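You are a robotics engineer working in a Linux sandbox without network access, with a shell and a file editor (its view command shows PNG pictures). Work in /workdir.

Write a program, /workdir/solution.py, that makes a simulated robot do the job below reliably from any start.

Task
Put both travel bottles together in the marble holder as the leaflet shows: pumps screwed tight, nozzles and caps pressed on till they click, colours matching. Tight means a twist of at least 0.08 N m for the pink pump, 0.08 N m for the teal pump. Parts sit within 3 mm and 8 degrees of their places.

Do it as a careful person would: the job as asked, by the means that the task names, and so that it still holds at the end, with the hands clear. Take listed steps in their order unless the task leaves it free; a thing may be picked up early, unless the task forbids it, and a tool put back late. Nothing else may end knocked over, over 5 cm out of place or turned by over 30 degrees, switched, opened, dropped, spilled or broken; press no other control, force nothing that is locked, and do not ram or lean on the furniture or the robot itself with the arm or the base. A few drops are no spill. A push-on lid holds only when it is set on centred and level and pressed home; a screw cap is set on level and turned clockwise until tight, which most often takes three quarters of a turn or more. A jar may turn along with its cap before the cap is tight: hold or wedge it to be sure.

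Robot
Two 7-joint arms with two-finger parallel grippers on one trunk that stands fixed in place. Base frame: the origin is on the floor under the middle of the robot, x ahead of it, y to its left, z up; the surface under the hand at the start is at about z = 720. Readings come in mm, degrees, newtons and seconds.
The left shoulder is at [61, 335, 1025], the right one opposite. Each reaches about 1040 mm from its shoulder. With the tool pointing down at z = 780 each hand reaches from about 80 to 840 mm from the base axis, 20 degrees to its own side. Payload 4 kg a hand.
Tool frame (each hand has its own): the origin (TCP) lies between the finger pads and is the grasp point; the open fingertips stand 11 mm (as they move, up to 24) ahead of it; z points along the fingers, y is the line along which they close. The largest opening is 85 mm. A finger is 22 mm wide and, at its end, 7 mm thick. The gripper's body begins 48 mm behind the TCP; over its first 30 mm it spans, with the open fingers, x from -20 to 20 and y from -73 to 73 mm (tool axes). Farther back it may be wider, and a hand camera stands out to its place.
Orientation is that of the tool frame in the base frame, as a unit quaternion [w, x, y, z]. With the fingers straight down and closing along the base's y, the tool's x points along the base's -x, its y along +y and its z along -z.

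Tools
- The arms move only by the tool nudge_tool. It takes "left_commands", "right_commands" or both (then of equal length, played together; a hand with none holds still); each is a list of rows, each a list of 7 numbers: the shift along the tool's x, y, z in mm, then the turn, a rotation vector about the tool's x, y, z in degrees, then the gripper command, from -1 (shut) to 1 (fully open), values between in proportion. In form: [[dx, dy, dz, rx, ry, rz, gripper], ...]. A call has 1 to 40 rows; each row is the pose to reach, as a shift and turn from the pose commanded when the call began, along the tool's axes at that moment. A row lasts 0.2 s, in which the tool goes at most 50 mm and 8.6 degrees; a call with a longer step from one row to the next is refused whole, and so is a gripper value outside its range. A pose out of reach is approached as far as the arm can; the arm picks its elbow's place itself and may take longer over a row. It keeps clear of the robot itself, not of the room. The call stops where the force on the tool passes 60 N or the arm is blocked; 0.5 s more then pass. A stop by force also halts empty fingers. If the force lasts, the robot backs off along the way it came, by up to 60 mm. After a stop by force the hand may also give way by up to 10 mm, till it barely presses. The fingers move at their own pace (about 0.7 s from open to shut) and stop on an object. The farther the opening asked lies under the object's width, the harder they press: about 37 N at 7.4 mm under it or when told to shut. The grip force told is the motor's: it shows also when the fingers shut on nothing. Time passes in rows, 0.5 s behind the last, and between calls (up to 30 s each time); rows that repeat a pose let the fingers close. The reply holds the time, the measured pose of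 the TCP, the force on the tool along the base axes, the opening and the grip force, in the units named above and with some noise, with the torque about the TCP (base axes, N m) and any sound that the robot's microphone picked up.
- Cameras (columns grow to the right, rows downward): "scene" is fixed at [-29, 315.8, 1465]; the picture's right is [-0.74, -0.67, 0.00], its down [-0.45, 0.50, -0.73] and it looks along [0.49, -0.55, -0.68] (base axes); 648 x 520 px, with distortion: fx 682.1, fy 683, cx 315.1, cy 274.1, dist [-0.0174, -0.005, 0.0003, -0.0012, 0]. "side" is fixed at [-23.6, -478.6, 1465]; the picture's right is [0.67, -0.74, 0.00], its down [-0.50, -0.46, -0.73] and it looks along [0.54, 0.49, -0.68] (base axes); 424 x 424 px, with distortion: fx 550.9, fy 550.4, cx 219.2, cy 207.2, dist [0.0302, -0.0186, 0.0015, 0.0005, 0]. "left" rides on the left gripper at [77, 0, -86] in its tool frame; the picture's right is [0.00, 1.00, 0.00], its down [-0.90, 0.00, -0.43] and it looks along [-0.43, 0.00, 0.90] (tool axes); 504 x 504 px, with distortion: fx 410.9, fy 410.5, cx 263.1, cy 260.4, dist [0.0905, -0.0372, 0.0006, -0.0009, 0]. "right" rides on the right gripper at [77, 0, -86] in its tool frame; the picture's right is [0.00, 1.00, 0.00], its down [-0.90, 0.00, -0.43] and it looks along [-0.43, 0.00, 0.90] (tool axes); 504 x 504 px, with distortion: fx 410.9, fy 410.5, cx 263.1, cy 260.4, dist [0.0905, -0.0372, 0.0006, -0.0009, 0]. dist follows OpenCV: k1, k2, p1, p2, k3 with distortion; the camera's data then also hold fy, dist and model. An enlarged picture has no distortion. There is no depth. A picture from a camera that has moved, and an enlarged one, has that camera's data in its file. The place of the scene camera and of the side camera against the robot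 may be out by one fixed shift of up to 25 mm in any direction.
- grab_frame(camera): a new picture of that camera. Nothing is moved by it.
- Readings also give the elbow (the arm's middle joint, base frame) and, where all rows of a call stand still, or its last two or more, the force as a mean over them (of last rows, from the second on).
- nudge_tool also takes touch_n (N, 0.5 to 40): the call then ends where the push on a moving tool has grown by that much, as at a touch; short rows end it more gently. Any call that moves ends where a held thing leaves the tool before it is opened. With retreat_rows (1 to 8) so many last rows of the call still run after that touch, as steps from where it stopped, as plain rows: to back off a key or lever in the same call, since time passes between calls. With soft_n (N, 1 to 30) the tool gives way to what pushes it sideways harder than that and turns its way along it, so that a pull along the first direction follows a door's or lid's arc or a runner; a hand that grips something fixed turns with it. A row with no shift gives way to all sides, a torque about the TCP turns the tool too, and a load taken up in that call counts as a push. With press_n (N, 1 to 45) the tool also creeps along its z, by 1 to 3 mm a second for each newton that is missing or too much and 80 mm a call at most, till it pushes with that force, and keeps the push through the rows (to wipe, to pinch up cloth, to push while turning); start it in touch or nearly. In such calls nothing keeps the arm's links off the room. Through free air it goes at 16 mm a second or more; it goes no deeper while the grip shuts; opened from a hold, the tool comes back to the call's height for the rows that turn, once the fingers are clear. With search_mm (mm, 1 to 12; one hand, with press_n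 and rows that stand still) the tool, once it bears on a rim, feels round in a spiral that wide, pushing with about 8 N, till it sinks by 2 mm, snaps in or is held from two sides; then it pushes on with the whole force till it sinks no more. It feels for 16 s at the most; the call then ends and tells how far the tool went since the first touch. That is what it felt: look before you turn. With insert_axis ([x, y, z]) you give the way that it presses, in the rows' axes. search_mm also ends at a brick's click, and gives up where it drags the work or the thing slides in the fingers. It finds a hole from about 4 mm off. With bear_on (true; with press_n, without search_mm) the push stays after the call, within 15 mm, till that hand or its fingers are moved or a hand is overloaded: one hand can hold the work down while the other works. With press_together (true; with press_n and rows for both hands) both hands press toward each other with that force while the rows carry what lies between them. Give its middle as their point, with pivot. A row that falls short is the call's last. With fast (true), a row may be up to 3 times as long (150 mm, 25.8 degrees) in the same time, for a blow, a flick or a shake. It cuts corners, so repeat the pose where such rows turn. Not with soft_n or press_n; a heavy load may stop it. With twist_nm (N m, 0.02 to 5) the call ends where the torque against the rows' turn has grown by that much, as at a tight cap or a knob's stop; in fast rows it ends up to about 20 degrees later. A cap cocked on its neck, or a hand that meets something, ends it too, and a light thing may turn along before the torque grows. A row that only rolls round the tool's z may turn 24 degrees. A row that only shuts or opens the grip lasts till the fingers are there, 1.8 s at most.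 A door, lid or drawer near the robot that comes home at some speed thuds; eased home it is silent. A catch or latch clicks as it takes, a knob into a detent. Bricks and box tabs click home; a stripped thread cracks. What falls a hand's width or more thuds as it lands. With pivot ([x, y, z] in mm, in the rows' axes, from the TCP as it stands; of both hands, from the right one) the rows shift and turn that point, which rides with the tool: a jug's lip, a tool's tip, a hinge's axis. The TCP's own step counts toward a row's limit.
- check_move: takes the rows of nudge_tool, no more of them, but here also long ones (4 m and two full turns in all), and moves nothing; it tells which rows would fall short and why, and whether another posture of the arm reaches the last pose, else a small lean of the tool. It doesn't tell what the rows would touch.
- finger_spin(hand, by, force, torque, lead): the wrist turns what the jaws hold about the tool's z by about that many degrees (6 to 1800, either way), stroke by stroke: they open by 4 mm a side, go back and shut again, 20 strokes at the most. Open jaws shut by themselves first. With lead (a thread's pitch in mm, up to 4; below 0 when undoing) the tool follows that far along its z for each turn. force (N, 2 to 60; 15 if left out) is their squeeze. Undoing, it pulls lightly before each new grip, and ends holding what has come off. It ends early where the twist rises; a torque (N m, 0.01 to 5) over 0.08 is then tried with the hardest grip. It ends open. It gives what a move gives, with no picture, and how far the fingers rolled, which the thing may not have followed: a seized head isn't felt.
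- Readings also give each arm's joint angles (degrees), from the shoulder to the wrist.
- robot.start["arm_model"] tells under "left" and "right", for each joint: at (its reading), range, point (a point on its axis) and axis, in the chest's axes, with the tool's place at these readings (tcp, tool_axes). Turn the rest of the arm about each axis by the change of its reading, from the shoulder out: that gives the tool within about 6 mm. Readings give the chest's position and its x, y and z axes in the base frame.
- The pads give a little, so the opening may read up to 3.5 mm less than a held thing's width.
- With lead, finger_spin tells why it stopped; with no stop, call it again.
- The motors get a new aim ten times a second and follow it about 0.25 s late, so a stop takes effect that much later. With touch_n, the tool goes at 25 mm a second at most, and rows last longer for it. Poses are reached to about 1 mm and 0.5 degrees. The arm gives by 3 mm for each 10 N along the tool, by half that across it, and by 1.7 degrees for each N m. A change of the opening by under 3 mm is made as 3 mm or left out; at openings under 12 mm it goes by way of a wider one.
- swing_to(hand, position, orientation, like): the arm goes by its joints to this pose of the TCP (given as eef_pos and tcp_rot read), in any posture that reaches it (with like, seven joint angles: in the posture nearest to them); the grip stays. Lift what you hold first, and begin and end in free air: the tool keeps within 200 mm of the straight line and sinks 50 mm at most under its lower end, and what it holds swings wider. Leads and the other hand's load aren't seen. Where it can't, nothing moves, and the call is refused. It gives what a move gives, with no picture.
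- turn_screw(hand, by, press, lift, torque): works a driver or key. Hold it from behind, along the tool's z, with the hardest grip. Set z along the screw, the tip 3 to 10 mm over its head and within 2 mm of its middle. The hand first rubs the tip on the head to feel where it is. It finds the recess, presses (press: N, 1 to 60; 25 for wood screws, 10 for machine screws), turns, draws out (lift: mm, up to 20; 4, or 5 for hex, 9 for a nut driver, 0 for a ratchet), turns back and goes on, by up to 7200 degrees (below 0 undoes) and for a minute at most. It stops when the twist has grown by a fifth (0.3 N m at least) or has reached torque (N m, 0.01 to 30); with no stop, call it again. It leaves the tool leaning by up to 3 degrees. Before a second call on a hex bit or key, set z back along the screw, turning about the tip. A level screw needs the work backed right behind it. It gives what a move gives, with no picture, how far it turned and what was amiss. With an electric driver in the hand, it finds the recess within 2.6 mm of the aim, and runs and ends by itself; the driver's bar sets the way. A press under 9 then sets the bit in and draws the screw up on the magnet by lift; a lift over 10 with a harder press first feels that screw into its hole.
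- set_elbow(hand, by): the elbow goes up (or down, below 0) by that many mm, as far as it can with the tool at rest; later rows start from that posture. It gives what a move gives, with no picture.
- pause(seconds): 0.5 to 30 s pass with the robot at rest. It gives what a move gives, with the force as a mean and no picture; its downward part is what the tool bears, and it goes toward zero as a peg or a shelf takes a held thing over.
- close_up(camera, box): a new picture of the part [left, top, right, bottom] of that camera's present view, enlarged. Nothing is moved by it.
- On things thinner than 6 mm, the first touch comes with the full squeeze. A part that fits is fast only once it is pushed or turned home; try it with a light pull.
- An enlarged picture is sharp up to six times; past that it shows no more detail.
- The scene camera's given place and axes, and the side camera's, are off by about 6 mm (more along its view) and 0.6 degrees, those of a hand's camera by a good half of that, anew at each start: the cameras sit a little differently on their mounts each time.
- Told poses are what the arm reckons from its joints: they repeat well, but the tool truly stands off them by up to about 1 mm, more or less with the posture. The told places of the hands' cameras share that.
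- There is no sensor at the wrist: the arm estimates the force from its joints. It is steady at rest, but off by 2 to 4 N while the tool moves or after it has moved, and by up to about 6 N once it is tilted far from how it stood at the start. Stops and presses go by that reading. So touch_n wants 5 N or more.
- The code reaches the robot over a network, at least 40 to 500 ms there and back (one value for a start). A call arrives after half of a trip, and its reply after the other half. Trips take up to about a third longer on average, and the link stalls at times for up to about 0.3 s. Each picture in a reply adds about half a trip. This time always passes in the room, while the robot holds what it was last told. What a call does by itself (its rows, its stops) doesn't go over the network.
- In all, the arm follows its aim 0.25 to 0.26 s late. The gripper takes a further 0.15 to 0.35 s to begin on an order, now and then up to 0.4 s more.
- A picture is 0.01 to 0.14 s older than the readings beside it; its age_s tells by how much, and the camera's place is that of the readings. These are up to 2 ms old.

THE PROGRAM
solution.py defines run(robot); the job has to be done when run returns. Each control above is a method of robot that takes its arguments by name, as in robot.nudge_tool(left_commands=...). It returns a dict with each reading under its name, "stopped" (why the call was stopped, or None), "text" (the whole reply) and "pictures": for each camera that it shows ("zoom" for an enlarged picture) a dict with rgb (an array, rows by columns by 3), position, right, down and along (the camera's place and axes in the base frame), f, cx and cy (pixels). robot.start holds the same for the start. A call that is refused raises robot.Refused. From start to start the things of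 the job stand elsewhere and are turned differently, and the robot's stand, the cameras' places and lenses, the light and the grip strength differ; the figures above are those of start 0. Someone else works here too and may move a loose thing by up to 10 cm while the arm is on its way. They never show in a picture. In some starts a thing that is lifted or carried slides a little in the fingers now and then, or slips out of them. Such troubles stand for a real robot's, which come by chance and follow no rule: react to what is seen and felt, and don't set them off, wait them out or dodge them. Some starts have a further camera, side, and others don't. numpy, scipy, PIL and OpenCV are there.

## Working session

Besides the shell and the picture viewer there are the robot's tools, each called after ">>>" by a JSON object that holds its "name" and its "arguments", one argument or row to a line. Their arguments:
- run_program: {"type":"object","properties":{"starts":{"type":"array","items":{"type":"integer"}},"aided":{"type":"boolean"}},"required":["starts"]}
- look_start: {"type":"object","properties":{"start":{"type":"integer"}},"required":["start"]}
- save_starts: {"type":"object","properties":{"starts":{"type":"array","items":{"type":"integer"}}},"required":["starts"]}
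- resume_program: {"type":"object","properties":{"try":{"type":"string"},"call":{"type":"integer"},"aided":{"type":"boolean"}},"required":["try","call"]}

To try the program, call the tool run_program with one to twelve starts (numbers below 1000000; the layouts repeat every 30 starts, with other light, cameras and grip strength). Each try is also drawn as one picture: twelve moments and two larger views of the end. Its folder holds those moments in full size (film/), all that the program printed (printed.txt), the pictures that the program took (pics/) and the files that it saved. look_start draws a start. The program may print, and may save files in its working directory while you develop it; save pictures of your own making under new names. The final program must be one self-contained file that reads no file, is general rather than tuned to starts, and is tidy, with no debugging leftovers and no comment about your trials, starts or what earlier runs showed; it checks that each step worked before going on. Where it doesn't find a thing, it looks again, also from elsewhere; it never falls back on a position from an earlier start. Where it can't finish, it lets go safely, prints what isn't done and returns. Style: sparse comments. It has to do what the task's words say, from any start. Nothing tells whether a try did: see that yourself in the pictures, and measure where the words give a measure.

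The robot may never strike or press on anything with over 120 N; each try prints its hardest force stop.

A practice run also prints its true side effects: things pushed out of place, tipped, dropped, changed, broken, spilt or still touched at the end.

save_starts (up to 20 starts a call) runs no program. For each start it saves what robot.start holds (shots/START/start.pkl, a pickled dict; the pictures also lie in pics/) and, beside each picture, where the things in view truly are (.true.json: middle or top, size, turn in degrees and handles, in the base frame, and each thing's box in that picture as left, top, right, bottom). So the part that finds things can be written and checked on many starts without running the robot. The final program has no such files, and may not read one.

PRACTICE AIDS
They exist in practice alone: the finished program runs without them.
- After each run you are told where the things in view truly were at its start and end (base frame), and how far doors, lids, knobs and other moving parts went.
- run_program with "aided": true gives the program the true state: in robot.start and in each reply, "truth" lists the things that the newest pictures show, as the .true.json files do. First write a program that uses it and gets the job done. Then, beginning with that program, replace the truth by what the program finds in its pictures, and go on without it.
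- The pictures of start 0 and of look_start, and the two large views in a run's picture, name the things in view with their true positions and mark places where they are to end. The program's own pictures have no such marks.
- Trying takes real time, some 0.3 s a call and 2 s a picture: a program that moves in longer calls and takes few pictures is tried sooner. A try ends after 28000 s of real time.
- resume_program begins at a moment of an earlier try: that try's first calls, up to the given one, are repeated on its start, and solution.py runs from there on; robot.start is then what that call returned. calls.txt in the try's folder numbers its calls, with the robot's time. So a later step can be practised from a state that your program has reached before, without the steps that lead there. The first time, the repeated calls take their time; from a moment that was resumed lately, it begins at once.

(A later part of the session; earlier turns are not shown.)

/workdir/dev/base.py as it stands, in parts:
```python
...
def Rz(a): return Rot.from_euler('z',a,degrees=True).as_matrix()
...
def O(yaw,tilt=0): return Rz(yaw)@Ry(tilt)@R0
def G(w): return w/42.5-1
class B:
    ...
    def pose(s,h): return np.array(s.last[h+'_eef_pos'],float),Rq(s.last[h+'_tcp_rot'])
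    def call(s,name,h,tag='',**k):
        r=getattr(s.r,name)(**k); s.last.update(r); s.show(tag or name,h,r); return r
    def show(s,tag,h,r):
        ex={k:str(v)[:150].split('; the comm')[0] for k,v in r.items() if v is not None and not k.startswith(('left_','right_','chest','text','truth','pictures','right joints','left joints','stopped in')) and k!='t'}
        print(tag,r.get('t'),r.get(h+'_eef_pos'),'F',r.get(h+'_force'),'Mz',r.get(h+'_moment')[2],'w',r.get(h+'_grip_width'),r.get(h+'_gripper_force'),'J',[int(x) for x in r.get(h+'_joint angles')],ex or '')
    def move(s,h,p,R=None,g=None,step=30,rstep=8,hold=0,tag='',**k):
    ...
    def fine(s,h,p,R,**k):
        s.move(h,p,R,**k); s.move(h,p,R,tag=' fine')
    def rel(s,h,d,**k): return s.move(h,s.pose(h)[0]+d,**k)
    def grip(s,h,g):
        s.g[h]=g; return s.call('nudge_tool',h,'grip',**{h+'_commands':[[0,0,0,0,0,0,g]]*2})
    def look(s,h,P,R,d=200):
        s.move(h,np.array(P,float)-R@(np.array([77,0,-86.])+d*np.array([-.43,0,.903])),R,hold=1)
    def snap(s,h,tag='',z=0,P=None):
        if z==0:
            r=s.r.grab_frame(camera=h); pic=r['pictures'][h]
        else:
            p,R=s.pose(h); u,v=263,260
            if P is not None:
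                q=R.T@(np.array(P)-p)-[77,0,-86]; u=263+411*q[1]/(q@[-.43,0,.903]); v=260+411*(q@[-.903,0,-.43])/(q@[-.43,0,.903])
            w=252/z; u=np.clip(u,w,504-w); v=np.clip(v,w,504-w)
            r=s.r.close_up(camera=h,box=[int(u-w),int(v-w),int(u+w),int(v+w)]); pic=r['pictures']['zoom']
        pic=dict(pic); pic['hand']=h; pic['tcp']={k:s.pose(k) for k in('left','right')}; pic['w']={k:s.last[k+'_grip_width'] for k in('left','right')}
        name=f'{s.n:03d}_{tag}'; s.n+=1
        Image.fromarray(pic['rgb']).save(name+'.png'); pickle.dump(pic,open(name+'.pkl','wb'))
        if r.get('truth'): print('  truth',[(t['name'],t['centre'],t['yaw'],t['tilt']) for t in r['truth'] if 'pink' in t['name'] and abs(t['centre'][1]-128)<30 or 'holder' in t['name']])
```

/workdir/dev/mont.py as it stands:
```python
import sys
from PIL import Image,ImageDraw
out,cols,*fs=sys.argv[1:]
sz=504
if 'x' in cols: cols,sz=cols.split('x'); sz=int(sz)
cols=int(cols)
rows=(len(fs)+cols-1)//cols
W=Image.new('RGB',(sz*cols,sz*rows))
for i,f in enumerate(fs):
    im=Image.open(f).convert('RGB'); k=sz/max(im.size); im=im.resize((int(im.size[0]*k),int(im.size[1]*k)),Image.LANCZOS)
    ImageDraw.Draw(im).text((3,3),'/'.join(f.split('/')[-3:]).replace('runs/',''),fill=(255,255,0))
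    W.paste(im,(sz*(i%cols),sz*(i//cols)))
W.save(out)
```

>>> {"name": "resume_program", "arguments": {
  "try": "008_start3",
  "call": 59,
  "aided": true
}}

```text
start 3: the program ran to its end; ended at 219 s after 40 calls; force stops 0; side effects: none; picture: runs/009_start3/film.png
truly, at the start (base frame, mm): marble bottle holder middle [493.0, 129.0, 734.0], turned 178.0 degrees; pink travel bottle middle [419.0, 25.0, 755.0], turned -21.0 degrees; teal travel bottle middle [606.0, -78.0, 755.0], turned -27.0 degrees; pink pump middle [371.0, 70.0, 734.0], turned -63.0 degrees; pink nozzle middle [527.0, -193.0, 727.0], turned -68.0 degrees; pink bottle cap middle [400.0, 222.0, 733.0], turned -135.0 degrees; teal pump middle [329.0, -115.0, 734.0], turned -119.0 degrees; teal nozzle middle [580.0, -20.0, 727.0], turned 69.0 degrees; teal bottle cap middle [342.0, 173.0, 733.0], turned 101.0 degrees; opal globe middle [506.0, -247.0, 741.0], turned -180.0 degrees; opal globe middle [579.0, -247.0, 741.0], turned -180.0 degrees; opal globe middle [433.0, -247.0, 741.0], turned -180.0 degrees; vanity mirror middle [508.0, -415.0, 738.0], turned -90.0 degrees; pump rest middle [518.0, -90.0, 749.0], turned -90.0 degrees; leaflet middle [767.0, -415.0, 853.0], turned -90.0 degrees; leaflet middle [777.0, 48.0, 853.0], turned -88.0 degrees
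truly, at the end (base frame, mm): marble bottle holder middle [494.0, 135.0, 734.0], turned 165.0 degrees; pink travel bottle middle [533.0, 125.0, 762.0], turned -15.0 degrees; teal travel bottle middle [606.0, -78.0, 755.0], turned -27.0 degrees; pink pump middle [533.0, 125.0, 777.0], turned 11.0 degrees; pink nozzle middle [534.0, 125.0, 821.0], turned -106.0 degrees; pink bottle cap middle [534.0, 125.0, 818.0], turned -165.0 degrees; teal pump middle [329.0, -115.0, 734.0], turned -119.0 degrees; teal nozzle middle [580.0, -20.0, 727.0], turned 69.0 degrees; teal bottle cap middle [342.0, 173.0, 733.0], turned 101.0 degrees; pump rest middle [518.0, -90.0, 749.0], turned -90.0 degrees; leaflet middle [777.0, 48.0, 853.0], turned -88.0 degrees; opal globe middle [506.0, -247.0, 741.0], turned -180.0 degrees; opal globe middle [433.0, -247.0, 741.0], turned -180.0 degrees; opal globe middle [579.0, -247.0, 741.0], turned -180.0 degrees; led module middle [348.0, -300.0, 735.0], turned -180.0 degrees
th [('marble bottle holder', [494.0, 135.0, 734.0], 165.0, 0), ('pink travel bottle', [533.0, 125.0, 762.0], -15.0, 0), ('pink pump', [533.0, 125.0, 777.0], 11.0, 0), ('pink nozzle', [534.0, 125.0, 821.0], -106.0, 7)]
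move 199.3 [533.3, 125.8, 878.7] F [-0.6, 1.1, 1.0] Mz 0.01 w 26.4 18.7 J [34, 58, -28, 46, 24, 78, 95] 
move 200.0 [534.3, 125.0, 860.0] F [-2.1, 0.7, 0.1] Mz 0.08 w 26.4 18.6 J [34, 60, -28, 47, 24, 77, 94] 
  truth [('marble bottle holder', [494.0, 135.0, 734.0], 165.0, 0), ('pink travel bottle', [533.0, 125.0, 762.0], -15.0, 0), ('pink pump', [533.0, 125.0, 777.0], 11.0, 0), ('pink nozzle', [534.0, 125.0, 821.0], -106.0, 7), ('pink bottle cap', [536.0, 124.0, 841.0], -166.0, 0)]
touch 205.0 [533.6, 125.1, 841.3] F [-0.1, 0.2, 2.7] Mz 0.19 w 26.4 18.0 J [34, 61, -28, 48, 25, 74, 94] {'stopped': 'stopped in row 21 (right hand): the force on the tool changed by as much as was asked'}
  truth [('marble bottle holder', [494.0, 135.0, 734.0], 165.0, 0), ('pink travel bottle', [533.0, 125.0, 762.0], -15.0, 0), ('pink pump', [533.0, 125.0, 777.0], 11.0, 0), ('pink nozzle', [534.0, 125.0, 821.0], -106.0, 7), ('pink bottle cap', [535.0, 124.0, 822.0], -166.0, 0)]
press10 207.0 [533.7, 125.2, 841.1] F [-1.4, 0.5, 9.5] Mz 0.16 w 26.4 18.0 J [33, 61, -28, 49, 25, 74, 94] 
press20 208.7 [533.8, 126.2, 834.2] F [-2.8, -0.8, 14.9] Mz 0.11 w 26.4 18.5 J [34, 61, -27, 49, 25, 73, 94] 
press30 210.5 [534.6, 126.3, 824.1] F [-5.1, -3.5, 27.2] Mz 0.06 w 26.0 18.8 J [34, 62, -27, 50, 25, 72, 94] 
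press40 212.2 [534.5, 126.3, 823.5] F [-8.4, -7.6, 40.1] Mz 0.05 w 26.7 18.5 J [34, 62, -27, 49, 25, 72, 94] 
  truth [('marble bottle holder', [494.0, 135.0, 734.0], 165.0, 0), ('pink travel bottle', [534.0, 126.0, 762.0], -15.0, 1), ('pink pump', [534.0, 126.0, 777.0], 11.0, 1), ('pink nozzle', [535.0, 125.0, 820.0], -106.0, 10), ('pink bottle cap', [535.0, 125.0, 818.0], -165.0, 6)]
grip 214.8 [534.5, 125.9, 824.6] F [-0.9, 1.4, 0.8] Mz 0.05 w 42.5 0.1 J [34, 62, -27, 49, 25, 72, 94] 
move 216.0 [533.2, 124.0, 863.6] F [-0.1, 0.3, -1.0] Mz 0.01 w 42.5 0.1 J [34, 60, -28, 46, 24, 77, 95] 
move 218.5 [470.2, 102.3, 871.9] F [-2.5, 0.2, -0.4] Mz -0.01 w 42.5 0.0 J [60, 35, 3, 109, 85, 21, 63] 
  truth [('marble bottle holder', [494.0, 135.0, 734.0], 165.0, 0), ('pink travel bottle', [533.0, 125.0, 762.0], -15.0, 0), ('pink pump', [533.0, 125.0, 777.0], 11.0, 0), ('pink nozzle', [534.0, 125.0, 821.0], -106.0, 10), ('pink bottle cap', [534.0, 125.0, 818.0], -165.0, 5)]
```

```bash
cd /workdir; R=runs/009_start3; sed -e "s/\[('marble.*('pink pump', \[[0-9., ]*\], [-0-9.]*, [0-9]*)//" $R/printed.txt | head -27 | cut -c1-200; python3 dev/mont.py dev/a.png 5x360 $(ls $R/0*.png)
```

```text
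grip 168.6 [527.1, -192.9, 746.9] F [-0.2, -0.3, 0.0] Mz 0.0 w 16.1 18.5 J [-3, 52, -33, 97, 39, 42, 130] 
move 170.3 [527.2, -192.9, 896.8] F [-2.0, 0.0, 0.5] Mz -0.02 w 16.1 18.5 J [-9, 39, -42, 90, 29, 62, 138] 
  truth ]
move 171.9 [529.0, -87.4, 889.3] F [-0.8, 0.0, 1.9] Mz 0.04 w 16.1 18.6 J [6, 43, -38, 81, 28, 64, 121] 
  truth ]
move 173.6 [531.7, 19.4, 890.7] F [-0.6, -0.2, -1.0] Mz -0.06 w 16.1 18.3 J [20, 49, -34, 67, 27, 70, 106] 
  truth ]
move 175.2 [532.7, 125.5, 890.0] F [-1.8, -0.4, -1.1] Mz 0.14 w 16.1 18.5 J [34, 59, -30, 44, 26, 81, 94] 
  truth , ('pink nozzle', [533.0, 125.0, 871.0], -99.0, 0)]
move 176.4 [533.6, 125.1, 850.4] F [-1.2, -0.1, 1.6] Mz 0.05 w 16.1 18.6 J [33, 60, -29, 48, 26, 76, 93] 
  truth , ('pink nozzle', [533.0, 125.0, 832.0], -98.0, 0)]
touch 179.6 [533.7, 125.7, 842.6] F [-0.5, 0.4, 1.8] Mz 0.01 w 16.1 18.8 J [33, 61, -29, 48, 26, 75, 93] {'stopped': 'stopped in row 12 (right hand): the force on the tool changed by as much as was as
  truth , ('pink nozzle', [533.0, 125.0, 823.0], -98.0, 0)]
press10 181.6 [533.6, 126.2, 842.0] F [-1.7, -1.0, 9.9] Mz -0.03 w 15.5 18.8 J [33, 61, -29, 49, 26, 74, 93] 
press20 183.3 [534.5, 126.5, 835.1] F [-4.5, -3.7, 17.7] Mz -0.05 w 15.5 19.4 J [33, 61, -29, 49, 26, 73, 93] 
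press30 185.1 [535.1, 126.5, 831.9] F [-7.9, -7.3, 30.9] Mz -0.03 w 15.5 17.4 J [33, 61, -29, 49, 26, 73, 93] 
press40 186.8 [535.3, 126.6, 831.8] F [-10.6, -10.3, 40.4] Mz -0.06 w 15.5 18.5 J [33, 62, -29, 49, 26, 73, 93] 
  truth , ('pink nozzle', [535.0, 126.0, 820.0], -106.0, 7)]
grip 189.3 [535.1, 126.1, 832.3] F [-2.7, 0.5, 0.2] Mz -0.11 w 27.6 0.1 J [33, 61, -29, 49, 26, 73, 93] 
move 190.4 [533.4, 125.4, 872.3] F [0.4, 0.5, -1.1] Mz 0.1 w 27.9 0.1 J [33, 59, -30, 46, 25, 78, 94] 
  truth , ('pink nozzle', [534.0, 125.0, 821.0], -106.0, 7)]
move 192.4 [400.7, 221.8, 899.5] F [-1.8, -0.4, -0.2] Mz 0.0 w 41.5 0.1 J [47, 58, -34, 46, 29, 82, 108] 
move 194.0 [398.6, 223.1, 752.7] F [-1.4, 0.7, 0.7] Mz -0.01 w 41.9 0.1 J [46, 67, -32, 55, 32, 65, 105] 
grip 195.5 [398.4, 222.7, 752.4] F [-1.5, 0.3, 0.4] Mz 0.01 w 26.4 18.9 J [46, 67, -32, 55, 32, 65, 105] 
move 197.2 [398.1, 222.0, 903.0] F [-1.7, -0.2, -0.3] Mz 0.05 w 26.4 18.3 J [47, 57, -34, 46, 28, 82, 108] 
  truth , ('pink nozzle', [534.0, 125.0, 821.0], -106.0, 7)]
move 199.3 [533.3, 125.8, 878.7] F [-0.6, 1.1, 1.0] Mz 0.01 w 26.4 18.7 J [34, 58, -28, 46, 24, 78, 95] 
```

View /workdir/dev/a.png

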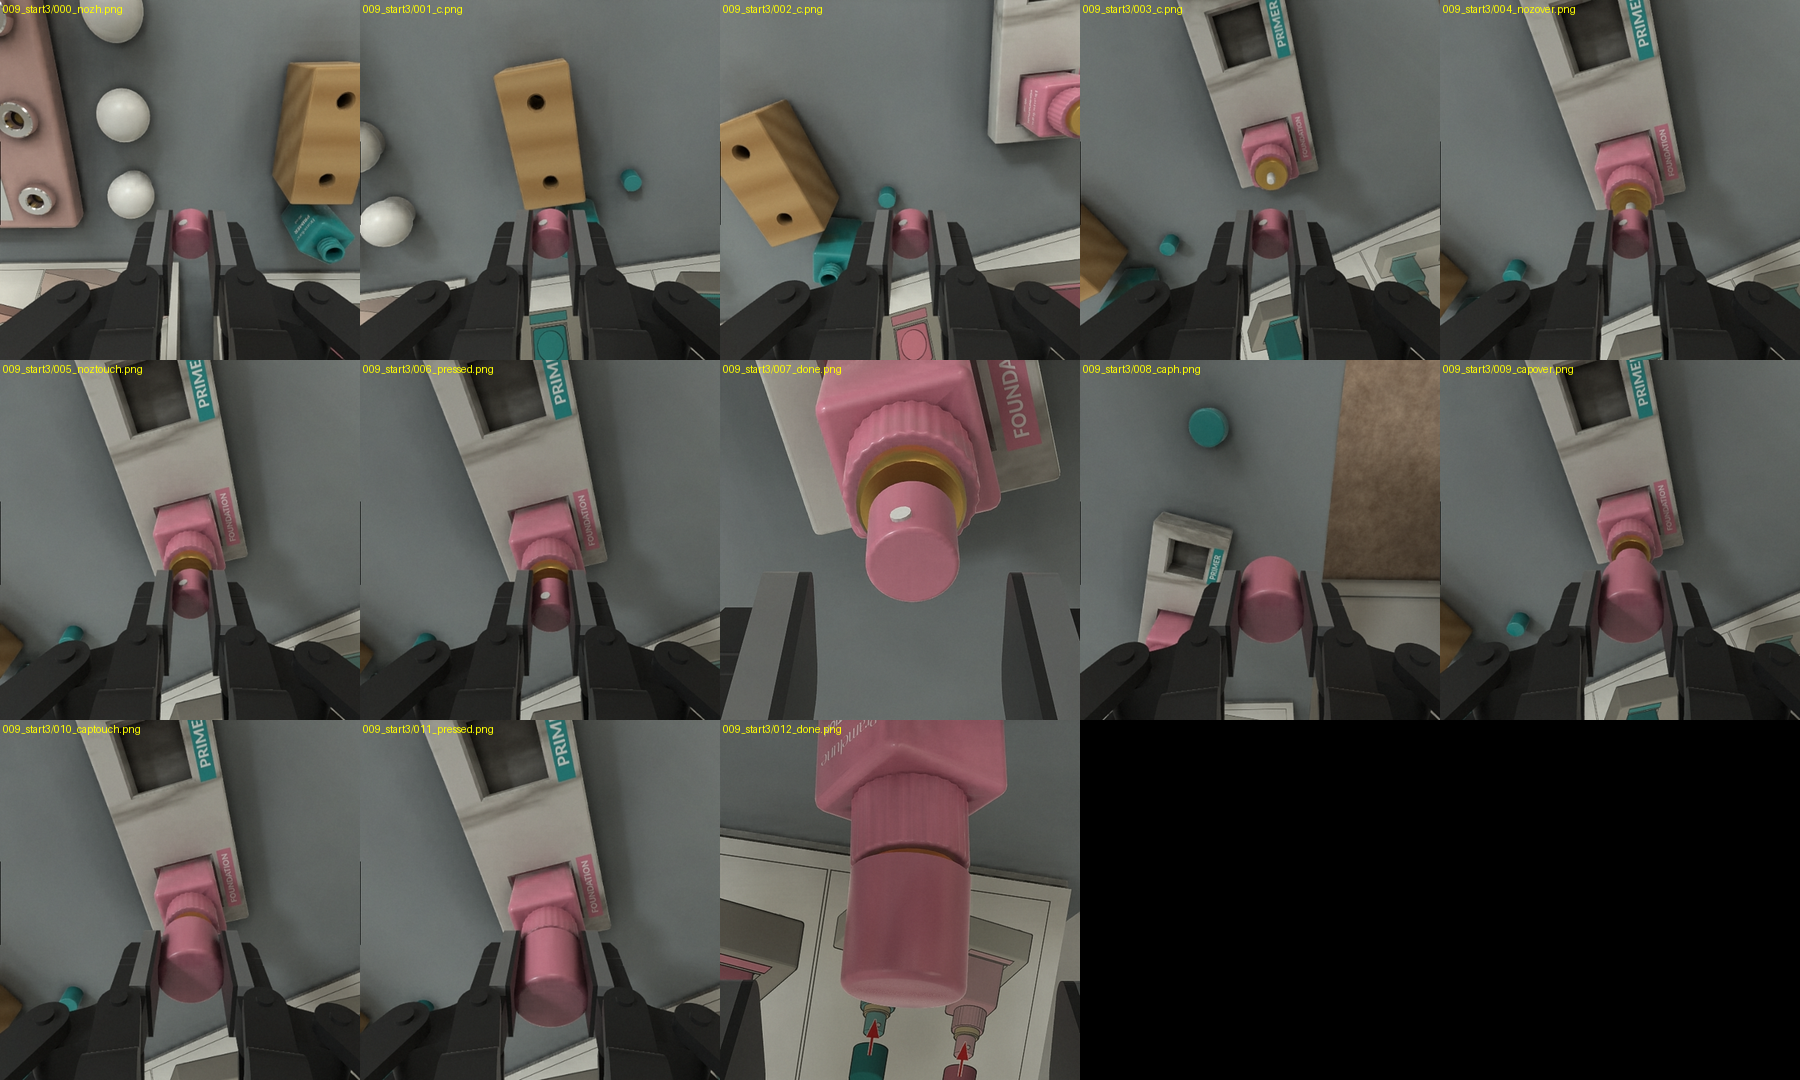

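```bash
cd /workdir; python3 - <<'E'
s=open('dev/base.py').read()
s=s.replace("""[(t['name'],t['centre'],t['yaw'],t['tilt']) for t in r['truth'] if 'pink' in t['name'] and abs(t['centre'][1]-128)<30 or 'holder' in t['name']]""","""' '.join(f"{t['name'].split()[-1]}{[int(x) for x in t['centre']]}y{t['yaw']:.0f}t{t['tilt']}" for t in r['truth'] if 'pink' in t['name'] and abs(t['centre'][1]-128)<30)""")
s=s.replace("'J',[int(x) for x in r.get(h+'_joint angles')],","").replace("[:150]","[:170]")
open('dev/base.py','w').write(s)
E
cat dev/base.py > solution.py; cat >> solution.py <<'E'
def run(robot):
    b=B(robot,{'left':1,'right':G(12)}); h='right'; o='left'
    S=np.array([533.3,125.2,0]); N=np.array([527,-193,0.])
    b.grip(h,-1)
    b.move(h,S+[0,0,830],O(-30),step=1,touch_n=5,tag='touch'); b.snap(h,'noztouch')
    for f in(10,15,20,25,30,35):
        r=b.call('nudge_tool',h,f'press{f}',right_commands=[[0,0,0,0,0,0,-1]]*5,press_n=f)
    b.snap(h,'pressed'); b.grip(h,G(28)); b.rel(h,[0,0,50]); b.snap(h,'done',3,S+[0,0,815])
    b.move(h,S+[0,0,860],O(-30),g=-1,hold=3);b.move(h,S+[0,0,840],O(-30),step=1,touch_n=5,tag='touch')
    for f in(15,25,35,45):
        r=b.call('nudge_tool',h,f'top{f}',right_commands=[[0,0,0,0,0,0,-1]]*5,press_n=f)
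    b.rel(h,[0,0,60],g=G(42)); b.snap(h,'done',3,S+[0,0,815])
    C=np.array([400,222,0.])
    b.move(h,C+[0,0,900],O(0),g=G(42)); b.fine(h,C+[0,0,752],O(0)); b.grip(h,-1); b.rel(h,[0,0,150]); b.snap(h,'caph')
    b.move(h,S+[0,0,880],O(-30)); b.move(h,S+[0,0,860],O(-30)); b.snap(h,'capover')
    b.move(h,S+[0,0,825],O(-30),step=1,touch_n=5,tag='touch'); b.snap(h,'captouch')
    for f in(10,15,20,25,30,35):
        r=b.call('nudge_tool',h,f'press{f}',right_commands=[[0,0,0,0,0,0,-1]]*5,press_n=f)
    b.snap(h,'pressed'); b.grip(h,G(42)); b.rel(h,[0,0,70]); b.look(h,S+[0,0,805],O(20,-40),200); b.snap(h,'done',3)
E
```

```text
(no output)
```

>>> {"name": "resume_program", "arguments": {
  "try": "009_start3",
  "call": 70,
  "aided": true
}}

```text
start 3: the program ran to its end; ended at 240 s after 43 calls; force stops 0; side effects: none; picture: runs/010_start3/film.png
truly, at the start (base frame, mm): marble bottle holder middle [493.0, 129.0, 734.0], turned 178.0 degrees; pink travel bottle middle [419.0, 25.0, 755.0], turned -21.0 degrees; teal travel bottle middle [606.0, -78.0, 755.0], turned -27.0 degrees; pink pump middle [371.0, 70.0, 734.0], turned -63.0 degrees; pink nozzle middle [527.0, -193.0, 727.0], turned -68.0 degrees; pink bottle cap middle [400.0, 222.0, 733.0], turned -135.0 degrees; teal pump middle [329.0, -115.0, 734.0], turned -119.0 degrees; teal nozzle middle [580.0, -20.0, 727.0], turned 69.0 degrees; teal bottle cap middle [342.0, 173.0, 733.0], turned 101.0 degrees; opal globe middle [506.0, -247.0, 741.0], turned -180.0 degrees; opal globe middle [579.0, -247.0, 741.0], turned -180.0 degrees; opal globe middle [433.0, -247.0, 741.0], turned -180.0 degrees; vanity mirror middle [508.0, -415.0, 738.0], turned -90.0 degrees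; pump rest middle [518.0, -90.0, 749.0], turned -90.0 degrees; leaflet middle [767.0, -415.0, 853.0], turned -90.0 degrees; leaflet middle [777.0, 48.0, 853.0], turned -88.0 degrees
truly, at the end (base frame, mm): marble bottle holder middle [494.0, 135.0, 734.0], turned 165.0 degrees; pink travel bottle middle [533.0, 125.0, 762.0], turned -15.0 degrees; teal travel bottle middle [606.0, -78.0, 755.0], turned -27.0 degrees; pink pump middle [533.0, 125.0, 777.0], turned 11.0 degrees; pink nozzle middle [533.0, 125.0, 816.0], turned -99.0 degrees; pink bottle cap middle [533.0, 125.0, 816.0], turned -165.0 degrees; teal pump middle [329.0, -115.0, 734.0], turned -119.0 degrees; teal nozzle middle [580.0, -20.0, 727.0], turned 69.0 degrees; teal bottle cap middle [342.0, 173.0, 733.0], turned 101.0 degrees; pump rest middle [518.0, -90.0, 749.0], turned -90.0 degrees; leaflet middle [777.0, 48.0, 853.0], turned -88.0 degrees; opal globe middle [506.0, -247.0, 741.0], turned -180.0 degrees; opal globe middle [433.0, -247.0, 741.0], turned -180.0 degrees; opal globe middle [579.0, -247.0, 741.0], turned -180.0 degrees; led module middle [348.0, -300.0, 735.0], turned -180.0 degrees
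ed in row 18 (right hand): the force on the tool changed by as much as was asked'}
top15 201.3 [534.7, 125.9, 846.9] F [-4.1, -2.4, 15.0] Mz 0.07 w 0.0 37.4 
top25 202.9 [534.7, 127.2, 847.0] F [-5.1, -4.1, 25.7] Mz 0.06 w 0.0 37.9 
top35 204.5 [535.5, 128.2, 846.9] F [-7.3, -5.0, 35.1] Mz 0.04 w 0.0 38.0 
top45 206.1 [535.9, 129.7, 847.1] F [-8.8, -5.9, 44.7] Mz 0.05 w 0.0 37.3 
move 207.2 [535.0, 125.6, 872.5] F [-2.1, 1.4, 0.0] Mz 0.11 w 41.9 0.0 
  truth bottle[533, 125, 762]y-15t0 pump[533, 125, 777]y11t0 nozzle[533, 125, 816]y-100t0
move 209.2 [400.2, 222.5, 900.1] F [-0.4, -0.2, 0.2] Mz 0.07 w 41.9 0.1 
move 210.7 [398.9, 222.9, 752.7] F [-2.1, 1.6, 1.4] Mz 0.06 w 41.9 0.0 
 fine 211.5 [399.8, 221.2, 751.9] F [-1.7, 1.8, 0.5] Mz 0.04 w 41.9 0.1 
grip 213.0 [399.8, 221.3, 752.0] F [-2.0, 1.4, 1.0] Mz 0.05 w 26.4 48.0 
move 214.8 [399.2, 221.2, 901.6] F [-1.1, 0.8, -0.4] Mz -0.06 w 26.4 47.8 
  truth bottle[533, 125, 762]y-15t0 pump[533, 125, 777]y11t0 nozzle[533, 125, 816]y-100t0
move 216.8 [533.9, 125.0, 880.6] F [-1.8, 0.3, 0.8] Mz -0.04 w 26.4 48.0 
move 217.6 [533.4, 125.2, 860.3] F [-1.7, 1.5, -0.5] Mz -0.05 w 26.4 48.2 
  truth bottle[533, 125, 762]y-15t0 pump[533, 125, 777]y11t0 nozzle[533, 125, 816]y-100t0 cap[534, 124, 842]y-165t0
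touch 224.1 [532.9, 125.2, 835.9] F [-1.9, 0.4, 0.5] Mz -0.03 w 26.4 47.9 {'stopped': 'stopped in row 29 (right hand): the force on the tool changed by as much as was asked'}
  truth bottle[533, 125, 762]y-15t0 pump[533, 125, 777]y11t0 nozzle[533, 125, 816]y-100t0 cap[533, 124, 818]y-165t0
press10 225.9 [533.3, 125.5, 835.6] F [-3.0, -0.4, 10.2] Mz -0.02 w 26.4 48.0 
press15 227.5 [533.7, 126.0, 835.4] F [-4.5, -1.7, 15.7] Mz -0.04 w 26.4 47.7 
press20 229.0 [533.6, 126.5, 835.2] F [-4.7, -2.2, 19.2] Mz -0.03 w 26.4 48.4 
press25 230.6 [533.6, 126.7, 834.3] F [-6.6, -3.3, 25.4] Mz -0.04 w 26.4 48.1 {'heard': 'snap'}
press30 232.1 [533.6, 126.7, 834.2] F [-6.8, -3.8, 29.5] Mz -0.03 w 26.4 48.1 
press35 233.7 [533.8, 126.7, 833.1] F [-8.5, -6.3, 34.7] Mz -0.04 w 26.4 47.8 
  truth bottle[534, 126, 762]y-15t1 pump[534, 126, 777]y11t1 nozzle[534, 126, 816]y-99t1 cap[534, 126, 816]y-165t0
grip 236.1 [533.6, 126.4, 833.5] F [-2.7, 0.5, -0.8] Mz -0.04 w 42.5 0.1 
move 237.3 [533.5, 125.4, 877.4] F [-2.4, -0.6, -0.8] Mz 0.11 w 42.5 0.1 
move 239.8 [469.5, 101.3, 871.9] F [-3.5, 0.4, -1.2] Mz -0.12 w 42.5 0.0 
  truth bottle[533, 125, 762]y-15t0 pump[533, 125, 777]y11t0 nozzle[533, 125, 816]y-99t0 cap[533, 125, 816]y-165t0
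```

```bash
cd /workdir; R=runs/010_start3; head -17 $R/printed.txt | cut -c1-150; python3 dev/mont.py dev/a.png 5x300 $(ls $R/0*.png)
```

```text
grip 177.9 [533.2, 124.8, 850.2] F [-1.4, 0.3, 0.1] Mz 0.06 w 15.5 47.8 
touch 180.8 [533.7, 125.8, 842.4] F [-1.4, 0.9, 2.5] Mz 0.04 w 15.5 47.8 {'stopped': 'stopped in row 12 (right hand): the force on the tool changed by
  truth bottle[533, 125, 762]y-14t0 pump[533, 125, 777]y12t0 nozzle[533, 125, 823]y-98t0
press10 182.7 [533.9, 126.3, 841.9] F [-1.8, -1.1, 10.1] Mz 0.01 w 15.5 47.8 
press15 184.2 [534.4, 126.2, 841.7] F [-3.3, -2.0, 15.3] Mz 0.0 w 15.5 48.0 
press20 185.9 [534.3, 126.4, 839.7] F [-4.3, -2.3, 19.2] Mz 0.03 w 15.5 47.8 
press25 187.4 [534.3, 126.4, 839.1] F [-4.5, -3.6, 24.4] Mz 0.01 w 15.5 47.8 
press30 189.0 [534.6, 126.4, 834.5] F [-6.9, -5.0, 29.5] Mz 0.1 w 16.1 47.4 {'heard': 'snap'}
press35 190.5 [534.6, 126.6, 832.3] F [-8.2, -8.1, 34.1] Mz 0.13 w 16.1 48.0 
  truth bottle[534, 126, 762]y-15t1 pump[534, 126, 777]y11t1 nozzle[534, 126, 816]y-99t1
grip 193.0 [534.4, 126.2, 832.7] F [-1.6, -0.3, -0.3] Mz 0.03 w 27.6 0.1 
move 194.0 [533.9, 125.2, 855.7] F [-1.7, 0.2, -0.1] Mz -0.03 w 27.6 0.2 
  truth bottle[533, 125, 762]y-15t0 pump[533, 125, 777]y11t0 nozzle[533, 125, 816]y-99t0
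move 195.6 [532.7, 125.8, 860.8] F [-0.8, 0.3, -0.8] Mz -0.06 w 0.0 38.8 
touch 199.8 [533.8, 125.5, 847.1] F [-1.2, -0.5, 1.4] Mz 0.05 w 0.0 37.9 {'stopped': 'stopped in row 18 (right hand): the force on the tool changed by
top15 201.3 [534.7, 125.9, 846.9] F [-4.1, -2.4, 15.0] Mz 0.07 w 0.0 37.4 
top25 202.9 [534.7, 127.2, 847.0] F [-5.1, -4.1, 25.7] Mz 0.06 w 0.0 37.9 
```

View /workdir/dev/a.png

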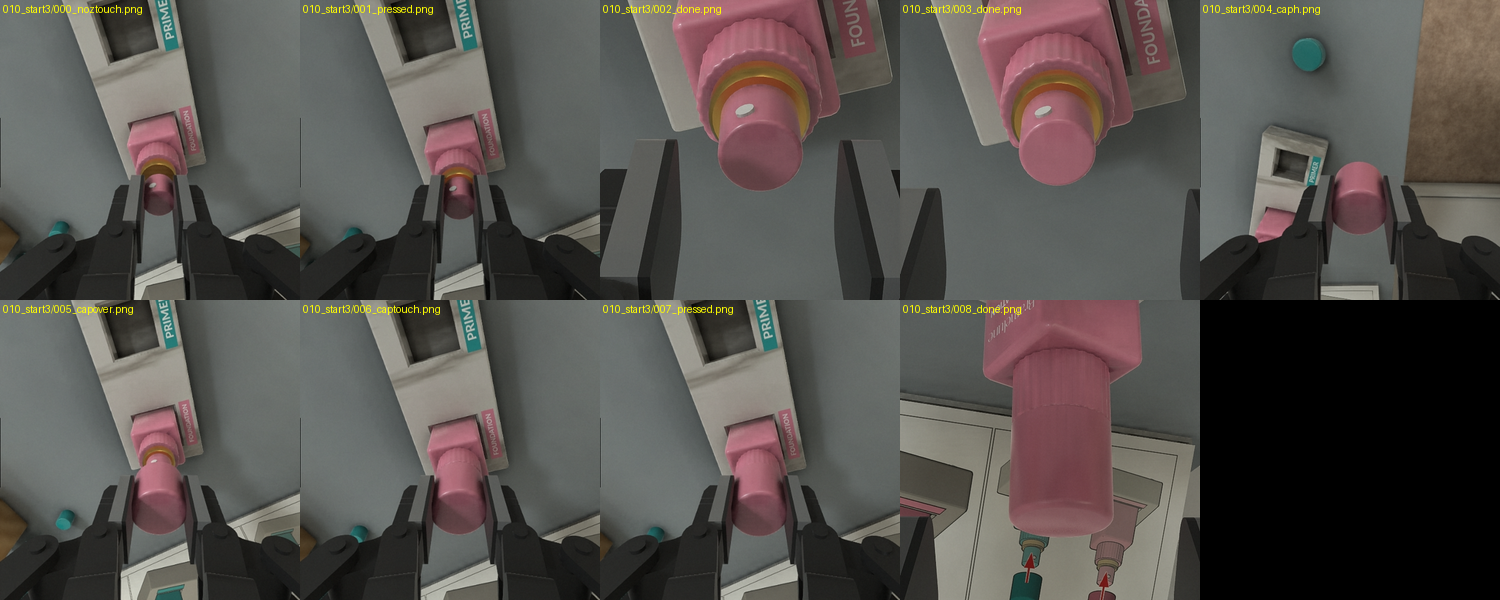

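```bash
cd /workdir; cat dev/base.py > solution.py; cat >> solution.py <<'E'
def run(robot):
    b=B(robot,{'left':1,'right':G(12)}); h='right'; o='left'
    S=np.array([533.3,125.2,0]); R=O(-30)
    b.grip(h,-1); show=b.show; b.show=lambda *a:None
    for d in [(0,0),(0,1),(0,-1),(0,2),(0,-2),(1,0),(-1,0),(2,0),(-2,0),(0,3),(3,0),(0,0)]:
        T=S+R@[d[0],d[1],0]
        b.move(h,T+[0,0,847],R); b.move(h,T+[0,0,832],R,step=1,touch_n=5); p=b.pose(h)[0]
        r=b.call('nudge_tool',h,right_commands=[[0,0,0,0,0,0,-1]]*5,press_n=8); p2=b.pose(h)[0]
        print(d,np.round(R.T@(p-S),1)[:2],p[2],'->',np.round(R.T@(p2-S),1)[:2],p2[2],r['right_force'],r.get('heard'))
        b.rel(h,[0,0,8])
    b.show=show; b.snap(h,'a')
    T=S+R@[1.5,1.5,0]
    b.move(h,T+[0,0,847],R); b.move(h,T+[0,0,832],R,step=1,touch_n=5)
    r=b.call('nudge_tool',h,right_commands=[[0,0,0,0,0,0,-1]]*5,press_n=35,search_mm=3); print([l for l in r['text'].split('\n') if not l.startswith(('left_','right_','chest'))])
    b.snap(h,'a')
E
```

```text
(no output)
```

>>> {"name": "resume_program", "arguments": {
  "try": "009_start3",
  "call": 70,
  "aided": true
}}

```text
start 3: the program ran to its end; ended at 266 s after 54 calls; force stops 0; side effects: ts pink nozzle is still touched; picture: runs/011_start3/film.png
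truly, at the start (base frame, mm): marble bottle holder middle [493.0, 129.0, 734.0], turned 178.0 degrees; pink travel bottle middle [419.0, 25.0, 755.0], turned -21.0 degrees; teal travel bottle middle [606.0, -78.0, 755.0], turned -27.0 degrees; pink pump middle [371.0, 70.0, 734.0], turned -63.0 degrees; pink nozzle middle [527.0, -193.0, 727.0], turned -68.0 degrees; pink bottle cap middle [400.0, 222.0, 733.0], turned -135.0 degrees; teal pump middle [329.0, -115.0, 734.0], turned -119.0 degrees; teal nozzle middle [580.0, -20.0, 727.0], turned 69.0 degrees; teal bottle cap middle [342.0, 173.0, 733.0], turned 101.0 degrees; opal globe middle [506.0, -247.0, 741.0], turned -180.0 degrees; opal globe middle [579.0, -247.0, 741.0], turned -180.0 degrees; opal globe middle [433.0, -247.0, 741.0], turned -180.0 degrees; vanity mirror middle [508.0, -415.0, 738.0], turned -90.0 degrees; pump rest middle [518.0, -90.0, 749.0], turned -90.0 degrees; leaflet middle [767.0, -415.0, 853.0], turned -90.0 degrees; leaflet middle [777.0, 48.0, 853.0], turned -88.0 degrees
truly, at the end (base frame, mm): marble bottle holder middle [494.0, 135.0, 734.0], turned 165.0 degrees; pink travel bottle middle [533.0, 125.0, 763.0], turned -16.0 degrees; teal travel bottle middle [606.0, -78.0, 755.0], turned -27.0 degrees; pink pump middle [533.0, 125.0, 777.0], turned 11.0 degrees; pink nozzle middle [534.0, 126.0, 822.0], turned -100.0 degrees; pink bottle cap middle [400.0, 222.0, 733.0], turned -135.0 degrees; teal pump middle [329.0, -115.0, 734.0], turned -119.0 degrees; teal nozzle middle [580.0, -20.0, 727.0], turned 69.0 degrees; teal bottle cap middle [342.0, 173.0, 733.0], turned 101.0 degrees; pump rest middle [518.0, -90.0, 749.0], turned -90.0 degrees; leaflet middle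 [777.0, 48.0, 853.0], turned -88.0 degrees; opal globe middle [506.0, -247.0, 741.0], turned -180.0 degrees; opal globe middle [579.0, -247.0, 741.0], turned -180.0 degrees; opal globe middle [433.0, -247.0, 741.0], turned -180.0 degrees
grip 177.9 [533.1, 124.9, 850.0] F [-1.4, 0.3, 0.1] Mz 0.06 w 15.5 47.8 
(0, 0) [-0.1  0.6] 842.3 -> [-0.   0.9] 842.2 [-1.6, -0.3, 8.0] None
(0, 1) [-0.6  1. ] 842.2 -> [-0.5  1.2] 842.0 [-2.3, -1.5, 7.8] None
(0, -1) [-0.1 -0.2] 842.4 -> [0.  0.1] 842.1 [-1.0, -0.4, 7.5] None
(0, 2) [-0.1  2.2] 842.5 -> [-0.2  2.8] 842.2 [-2.2, -0.9, 7.6] None
(0, -2) [ 0.2 -1.1] 842.7 -> [ 0.3 -0.5] 842.3 [-1.5, 0.1, 7.0] None
(1, 0) [0.4 0.8] 842.6 -> [0.5 0.4] 842.2 [-2.0, 0.2, 6.9] None
(-1, 0) [-0.6  0.8] 842.2 -> [-0.7  0.8] 842.1 [-2.3, 0.5, 7.1] None
(2, 0) [1.5 0.3] 842.4 -> [0.6 1. ] 841.9 [-0.8, -2.2, 7.4] None
(-2, 0) [-1.6  0.6] 842.7 -> [-1.6  1. ] 842.4 [-3.9, -0.8, 7.1] None
(0, 3) [-0.1  4. ] 843.0 -> [0. 4.] 842.9 [-3.1, -0.8, 6.8] None
(3, 0) [2.1 0.4] 842.7 -> [1.6 1.2] 842.3 [-2.4, -1.7, 8.5] None
(0, 0) [-0.1  1.4] 842.6 -> [-0.2  1.6] 842.2 [-2.2, 1.2, 7.8] None
  truth bottle[533, 125, 766]y-15t1 pump[533, 125, 780]y11t1 nozzle[533, 125, 826]y-99t0
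move 246.7 [532.7, 127.9, 847.2] F [-1.7, 2.2, -0.6] Mz 0.02 w 15.5 48.0 
move 249.0 [532.4, 127.5, 842.9] F [0.2, 3.0, 2.0] Mz 0.04 w 15.5 48.0 {'stopped': 'stopped in row 9 (right hand): the force on the tool changed by as much as was asked'}
nudge_tool 266.1 [534.7, 125.8, 841.3] F [-4.2, 0.7, 8.2] Mz -0.02 w 15.5 47.6 {'the right tool went since the first touch': '[1.3, -1.9, -1.4]'}
['t: 266.1', "right joints allow a turn about the tool's z of: [300.0, -90.0]", 'the right tool went since the first touch: [1.3, -1.9, -1.4]']
  truth bottle[533, 125, 763]y-16t1 pump[533, 125, 777]y11t1 nozzle[534, 126, 822]y-100t1
```

```bash
cd /workdir; cat dev/base.py > solution.py; cat >> solution.py <<'E'
def run(robot):
    b=B(robot,{'left':1,'right':G(12)}); h='right'; o='left'
    S=np.array([533.3,125.2,0]); R=O(-30)
    b.grip(h,-1); show=b.show; b.show=lambda *a:None
    for d in [(-3.2,0),(0,-3.2),(-2.5,0),(0,-2.5),(-2,0),(0,-2),(-1.5,0),(0,-1.5),(-1,0),(0,0)]:
        T=S+R@[d[0],d[1],0]
        b.move(h,T+[0,0,847],R); b.move(h,T+[0,0,832],R,step=1,touch_n=5); p=b.pose(h)[0]
        r=b.call('nudge_tool',h,right_commands=[[0,0,0,0,0,0,-1]]*5,press_n=10); p2=b.pose(h)[0]
        print(d,np.round(R.T@(p-S),1)[:2],p[2],'->',np.round(R.T@(p2-S),1)[:2],p2[2],r['right_force'],r.get('heard'))
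        if p2[2]<842.7: break
        b.rel(h,[0,0,8])
    b.show=show; b.snap(h,'a')
    for f in (15,25,35):
        r=b.call('nudge_tool',h,right_commands=[[0,0,0,0,0,0,-1]]*6,press_n=f,soft_n=2); print(Rot.from_matrix(R.T@b.pose(h)[1]).as_rotvec(degrees=True))
    b.snap(h,'a')
E
```

```text
(no output)
```

>>> {"name": "resume_program", "arguments": {
  "try": "009_start3",
  "call": 70,
  "aided": true
}}

```text
start 3: the program ran to its end; ended at 199 s after 17 calls; force stops 0; side effects: ts pink pump is still touched; ts pink nozzle is still touched; picture: runs/012_start3/film.png
truly, at the start (base frame, mm): marble bottle holder middle [493.0, 129.0, 734.0], turned 178.0 degrees; pink travel bottle middle [419.0, 25.0, 755.0], turned -21.0 degrees; teal travel bottle middle [606.0, -78.0, 755.0], turned -27.0 degrees; pink pump middle [371.0, 70.0, 734.0], turned -63.0 degrees; pink nozzle middle [527.0, -193.0, 727.0], turned -68.0 degrees; pink bottle cap middle [400.0, 222.0, 733.0], turned -135.0 degrees; teal pump middle [329.0, -115.0, 734.0], turned -119.0 degrees; teal nozzle middle [580.0, -20.0, 727.0], turned 69.0 degrees; teal bottle cap middle [342.0, 173.0, 733.0], turned 101.0 degrees; opal globe middle [506.0, -247.0, 741.0], turned -180.0 degrees; opal globe middle [579.0, -247.0, 741.0], turned -180.0 degrees; opal globe middle [433.0, -247.0, 741.0], turned -180.0 degrees; vanity mirror middle [508.0, -415.0, 738.0], turned -90.0 degrees; pump rest middle [518.0, -90.0, 749.0], turned -90.0 degrees; leaflet middle [767.0, -415.0, 853.0], turned -90.0 degrees; leaflet middle [777.0, 48.0, 853.0], turned -88.0 degrees
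truly, at the end (base frame, mm): marble bottle holder middle [494.0, 135.0, 734.0], turned 165.0 degrees; pink travel bottle middle [534.0, 126.0, 762.0], turned -15.0 degrees; teal travel bottle middle [606.0, -78.0, 755.0], turned -27.0 degrees; pink pump middle [534.0, 126.0, 777.0], turned 12.0 degrees; pink nozzle middle [538.0, 123.0, 821.0], turned -108.0 degrees; pink bottle cap middle [400.0, 222.0, 733.0], turned -135.0 degrees; teal pump middle [329.0, -115.0, 734.0], turned -119.0 degrees; teal nozzle middle [580.0, -20.0, 727.0], turned 69.0 degrees; teal bottle cap middle [342.0, 173.0, 733.0], turned 101.0 degrees; pump rest middle [518.0, -90.0, 749.0], turned -90.0 degrees; leaflet middle [777.0, 48.0, 853.0], turned -88.0 degrees; opal globe middle [506.0, -247.0, 741.0], turned -180.0 degrees; opal globe middle [579.0, -247.0, 741.0], turned -180.0 degrees; opal globe middle [433.0, -247.0, 741.0], turned -180.0 degrees
grip 177.9 [533.1, 124.9, 850.0] F [-1.4, 0.3, 0.1] Mz 0.06 w 15.5 47.8 
(-3.2, 0) [-3.4  0.8] 843.7 -> [-3.4  1.4] 843.6 [-2.3, -1.3, 10.7] None
(0, -3.2) [-0.1 -3. ] 843.5 -> [-0.3 -2.7] 843.4 [-2.7, -0.4, 9.3] None
(-2.5, 0) [-3.   0.4] 841.5 -> [-3.1  0.8] 841.4 [-2.8, -2.2, 10.7] None
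  truth bottle[533, 126, 762]y-15t0 pump[533, 126, 777]y11t0 nozzle[536, 124, 824]y-102t0
nudge_tool 195.8 [536.3, 124.0, 841.3] F [-2.6, -1.1, 14.2] Mz 0.05 w 15.5 48.0 
[-0.47222522  0.00794392  0.12846716]
nudge_tool 197.5 [536.5, 123.8, 840.9] F [-2.7, -1.5, 23.7] Mz 0.1 w 15.5 48.0 
[-0.97407938 -0.09475492  0.12846476]
nudge_tool 199.3 [537.0, 123.6, 833.4] F [-3.7, -1.0, 32.0] Mz 0.15 w 15.5 47.6 
[-1.82454059 -1.053399   -0.09286003]
  truth bottle[534, 126, 762]y-15t0 pump[534, 126, 777]y12t0 nozzle[538, 123, 821]y-108t32
```

```bash
cd /workdir; cat dev/base.py > solution.py; cat >> solution.py <<'E'
def run(robot):
    b=B(robot,{'left':1,'right':G(40)}); h='right'
    show=b.show; b.show=lambda *a:None
    p,R=b.pose(h); b.move(h,p,R@Rz(-90)); b.move(h,p,R@Rz(-180))
    b.grip(h,-1); R=b.pose(h)[1]
    def step(a,press,n=4):
        rows=[[0,0,0,0,0,a*min(1,(i+1)/n),-1] for i in range(n+3)]
        r=b.call('nudge_tool',h,right_commands=rows,**({'press_n':press} if press else {}))
        t=robot.grab_frame(camera=h)['truth']; T={x['name']:x for x in t}
        Rn=b.pose(h)[1]
        print(a,press,'yaw %.1f'%np.degrees(np.arctan2(-Rn[1,0],-Rn[0,0])),r['right_eef_pos'][2],r['right_force'],r['right_moment'][2],'pump',T['pink pump']['yaw'],T['pink pump']['centre'][2],'bot',T['pink travel bottle']['yaw'],'hold',T['marble bottle holder']['yaw'],r.get('heard') or '',(r['stopped'] or '')[:50])
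    step(0,0); step(0,6); step(70,6); step(70,6)
    for i in range(4): step(12,6)
    for i in range(4): step(6,15)
    for i in range(4): step(6,30)
E
```

```text
(no output)
```

>>> {"name": "resume_program", "arguments": {
  "try": "008_start3",
  "call": 51,
  "aided": true
}}

```text
start 3: the program ran to its end; ended at 160 s after 35 calls; force stops 0; side effects: ts pink bottle is still touched; ts pink pump is still touched; picture: runs/013_start3/film.png
truly, at the start (base frame, mm): marble bottle holder middle [493.0, 129.0, 734.0], turned 178.0 degrees; pink travel bottle middle [419.0, 25.0, 755.0], turned -21.0 degrees; teal travel bottle middle [606.0, -78.0, 755.0], turned -27.0 degrees; pink pump middle [371.0, 70.0, 734.0], turned -63.0 degrees; pink nozzle middle [527.0, -193.0, 727.0], turned -68.0 degrees; pink bottle cap middle [400.0, 222.0, 733.0], turned -135.0 degrees; teal pump middle [329.0, -115.0, 734.0], turned -119.0 degrees; teal nozzle middle [580.0, -20.0, 727.0], turned 69.0 degrees; teal bottle cap middle [342.0, 173.0, 733.0], turned 101.0 degrees; opal globe middle [506.0, -247.0, 741.0], turned -180.0 degrees; opal globe middle [579.0, -247.0, 741.0], turned -180.0 degrees; opal globe middle [433.0, -247.0, 741.0], turned -180.0 degrees; vanity mirror middle [508.0, -415.0, 738.0], turned -90.0 degrees; pump rest middle [518.0, -90.0, 749.0], turned -90.0 degrees; leaflet middle [767.0, -415.0, 853.0], turned -90.0 degrees; leaflet middle [777.0, 48.0, 853.0], turned -88.0 degrees
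truly, at the end (base frame, mm): marble bottle holder middle [496.0, 147.0, 734.0], turned 160.0 degrees; pink travel bottle middle [534.0, 133.0, 762.0], turned -22.0 degrees; teal travel bottle middle [606.0, -78.0, 755.0], turned -27.0 degrees; pink pump middle [534.0, 133.0, 777.0], turned 4.0 degrees; pink nozzle middle [527.0, -193.0, 727.0], turned -68.0 degrees; pink bottle cap middle [400.0, 222.0, 733.0], turned -135.0 degrees; teal pump middle [329.0, -115.0, 734.0], turned -119.0 degrees; teal nozzle middle [580.0, -20.0, 727.0], turned 69.0 degrees; teal bottle cap middle [342.0, 173.0, 733.0], turned 101.0 degrees; pump rest middle [518.0, -90.0, 749.0], turned -90.0 degrees; leaflet middle [777.0, 48.0, 853.0], turned -88.0 degrees; opal globe middle [506.0, -247.0, 741.0], turned -180.0 degrees; opal globe middle [579.0, -247.0, 741.0], turned -180.0 degrees; opal globe middle [433.0, -247.0, 741.0], turned -180.0 degrees
0 0 yaw -30.3 813.6 [-1.7, 0.2, 0.9] -0.03 pump -155.0 779.0 bot -3.0 hold 178.0  
0 6 yaw -30.1 813.4 [-2.9, -1.1, 5.5] -0.01 pump -155.0 779.0 bot -2.0 hold 178.0  
70 6 yaw -100.1 812.9 [-2.1, -0.4, 5.6] 0.12 pump 135.0 778.0 bot -2.0 hold 178.0  
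70 6 yaw -170.2 812.2 [-1.8, -0.7, 6.6] -0.09 pump 65.0 778.0 bot -2.0 hold 178.0  
12 6 yaw 177.9 812.2 [-1.9, -0.9, 6.6] -0.02 pump 53.0 777.0 bot -2.0 hold 178.0  
12 6 yaw 165.9 812.1 [-3.1, -0.9, 5.6] 0.0 pump 41.0 777.0 bot -2.0 hold 178.0  
12 6 yaw 153.9 811.9 [-1.4, 0.1, 4.8] 0.1 pump 29.0 777.0 bot -2.0 hold 178.0  
12 6 yaw 142.4 811.8 [-4.4, -2.4, 6.4] 0.35 pump 18.0 777.0 bot -8.0 hold 174.0  
6 15 yaw 136.5 811.1 [-3.8, -3.9, 14.6] 0.36 pump 18.0 777.0 bot -9.0 hold 174.0  
6 15 yaw 130.3 810.2 [-5.1, -2.5, 15.5] 0.25 pump 18.0 777.0 bot -9.0 hold 174.0  
6 15 yaw 124.5 809.3 [-4.5, -2.9, 14.9] 0.25 pump 18.0 777.0 bot -9.0 hold 174.0  
6 15 yaw 118.5 808.8 [-4.9, -4.1, 14.5] 0.37 pump 17.0 777.0 bot -9.0 hold 173.0  
6 30 yaw 112.7 808.5 [-8.7, -7.7, 29.8] 0.4 pump 12.0 777.0 bot -14.0 hold 168.0  
6 30 yaw 106.9 808.4 [-10.5, -3.4, 30.6] 0.56 pump 8.0 777.0 bot -18.0 hold 164.0  
6 30 yaw 101.3 808.3 [-7.2, -3.6, 30.3] 0.79 pump 6.0 777.0 bot -21.0 hold 162.0  
6 30 yaw 95.1 808.5 [-8.2, -3.9, 29.8] 0.58 pump 4.0 777.0 bot -22.0 hold 160.0
```

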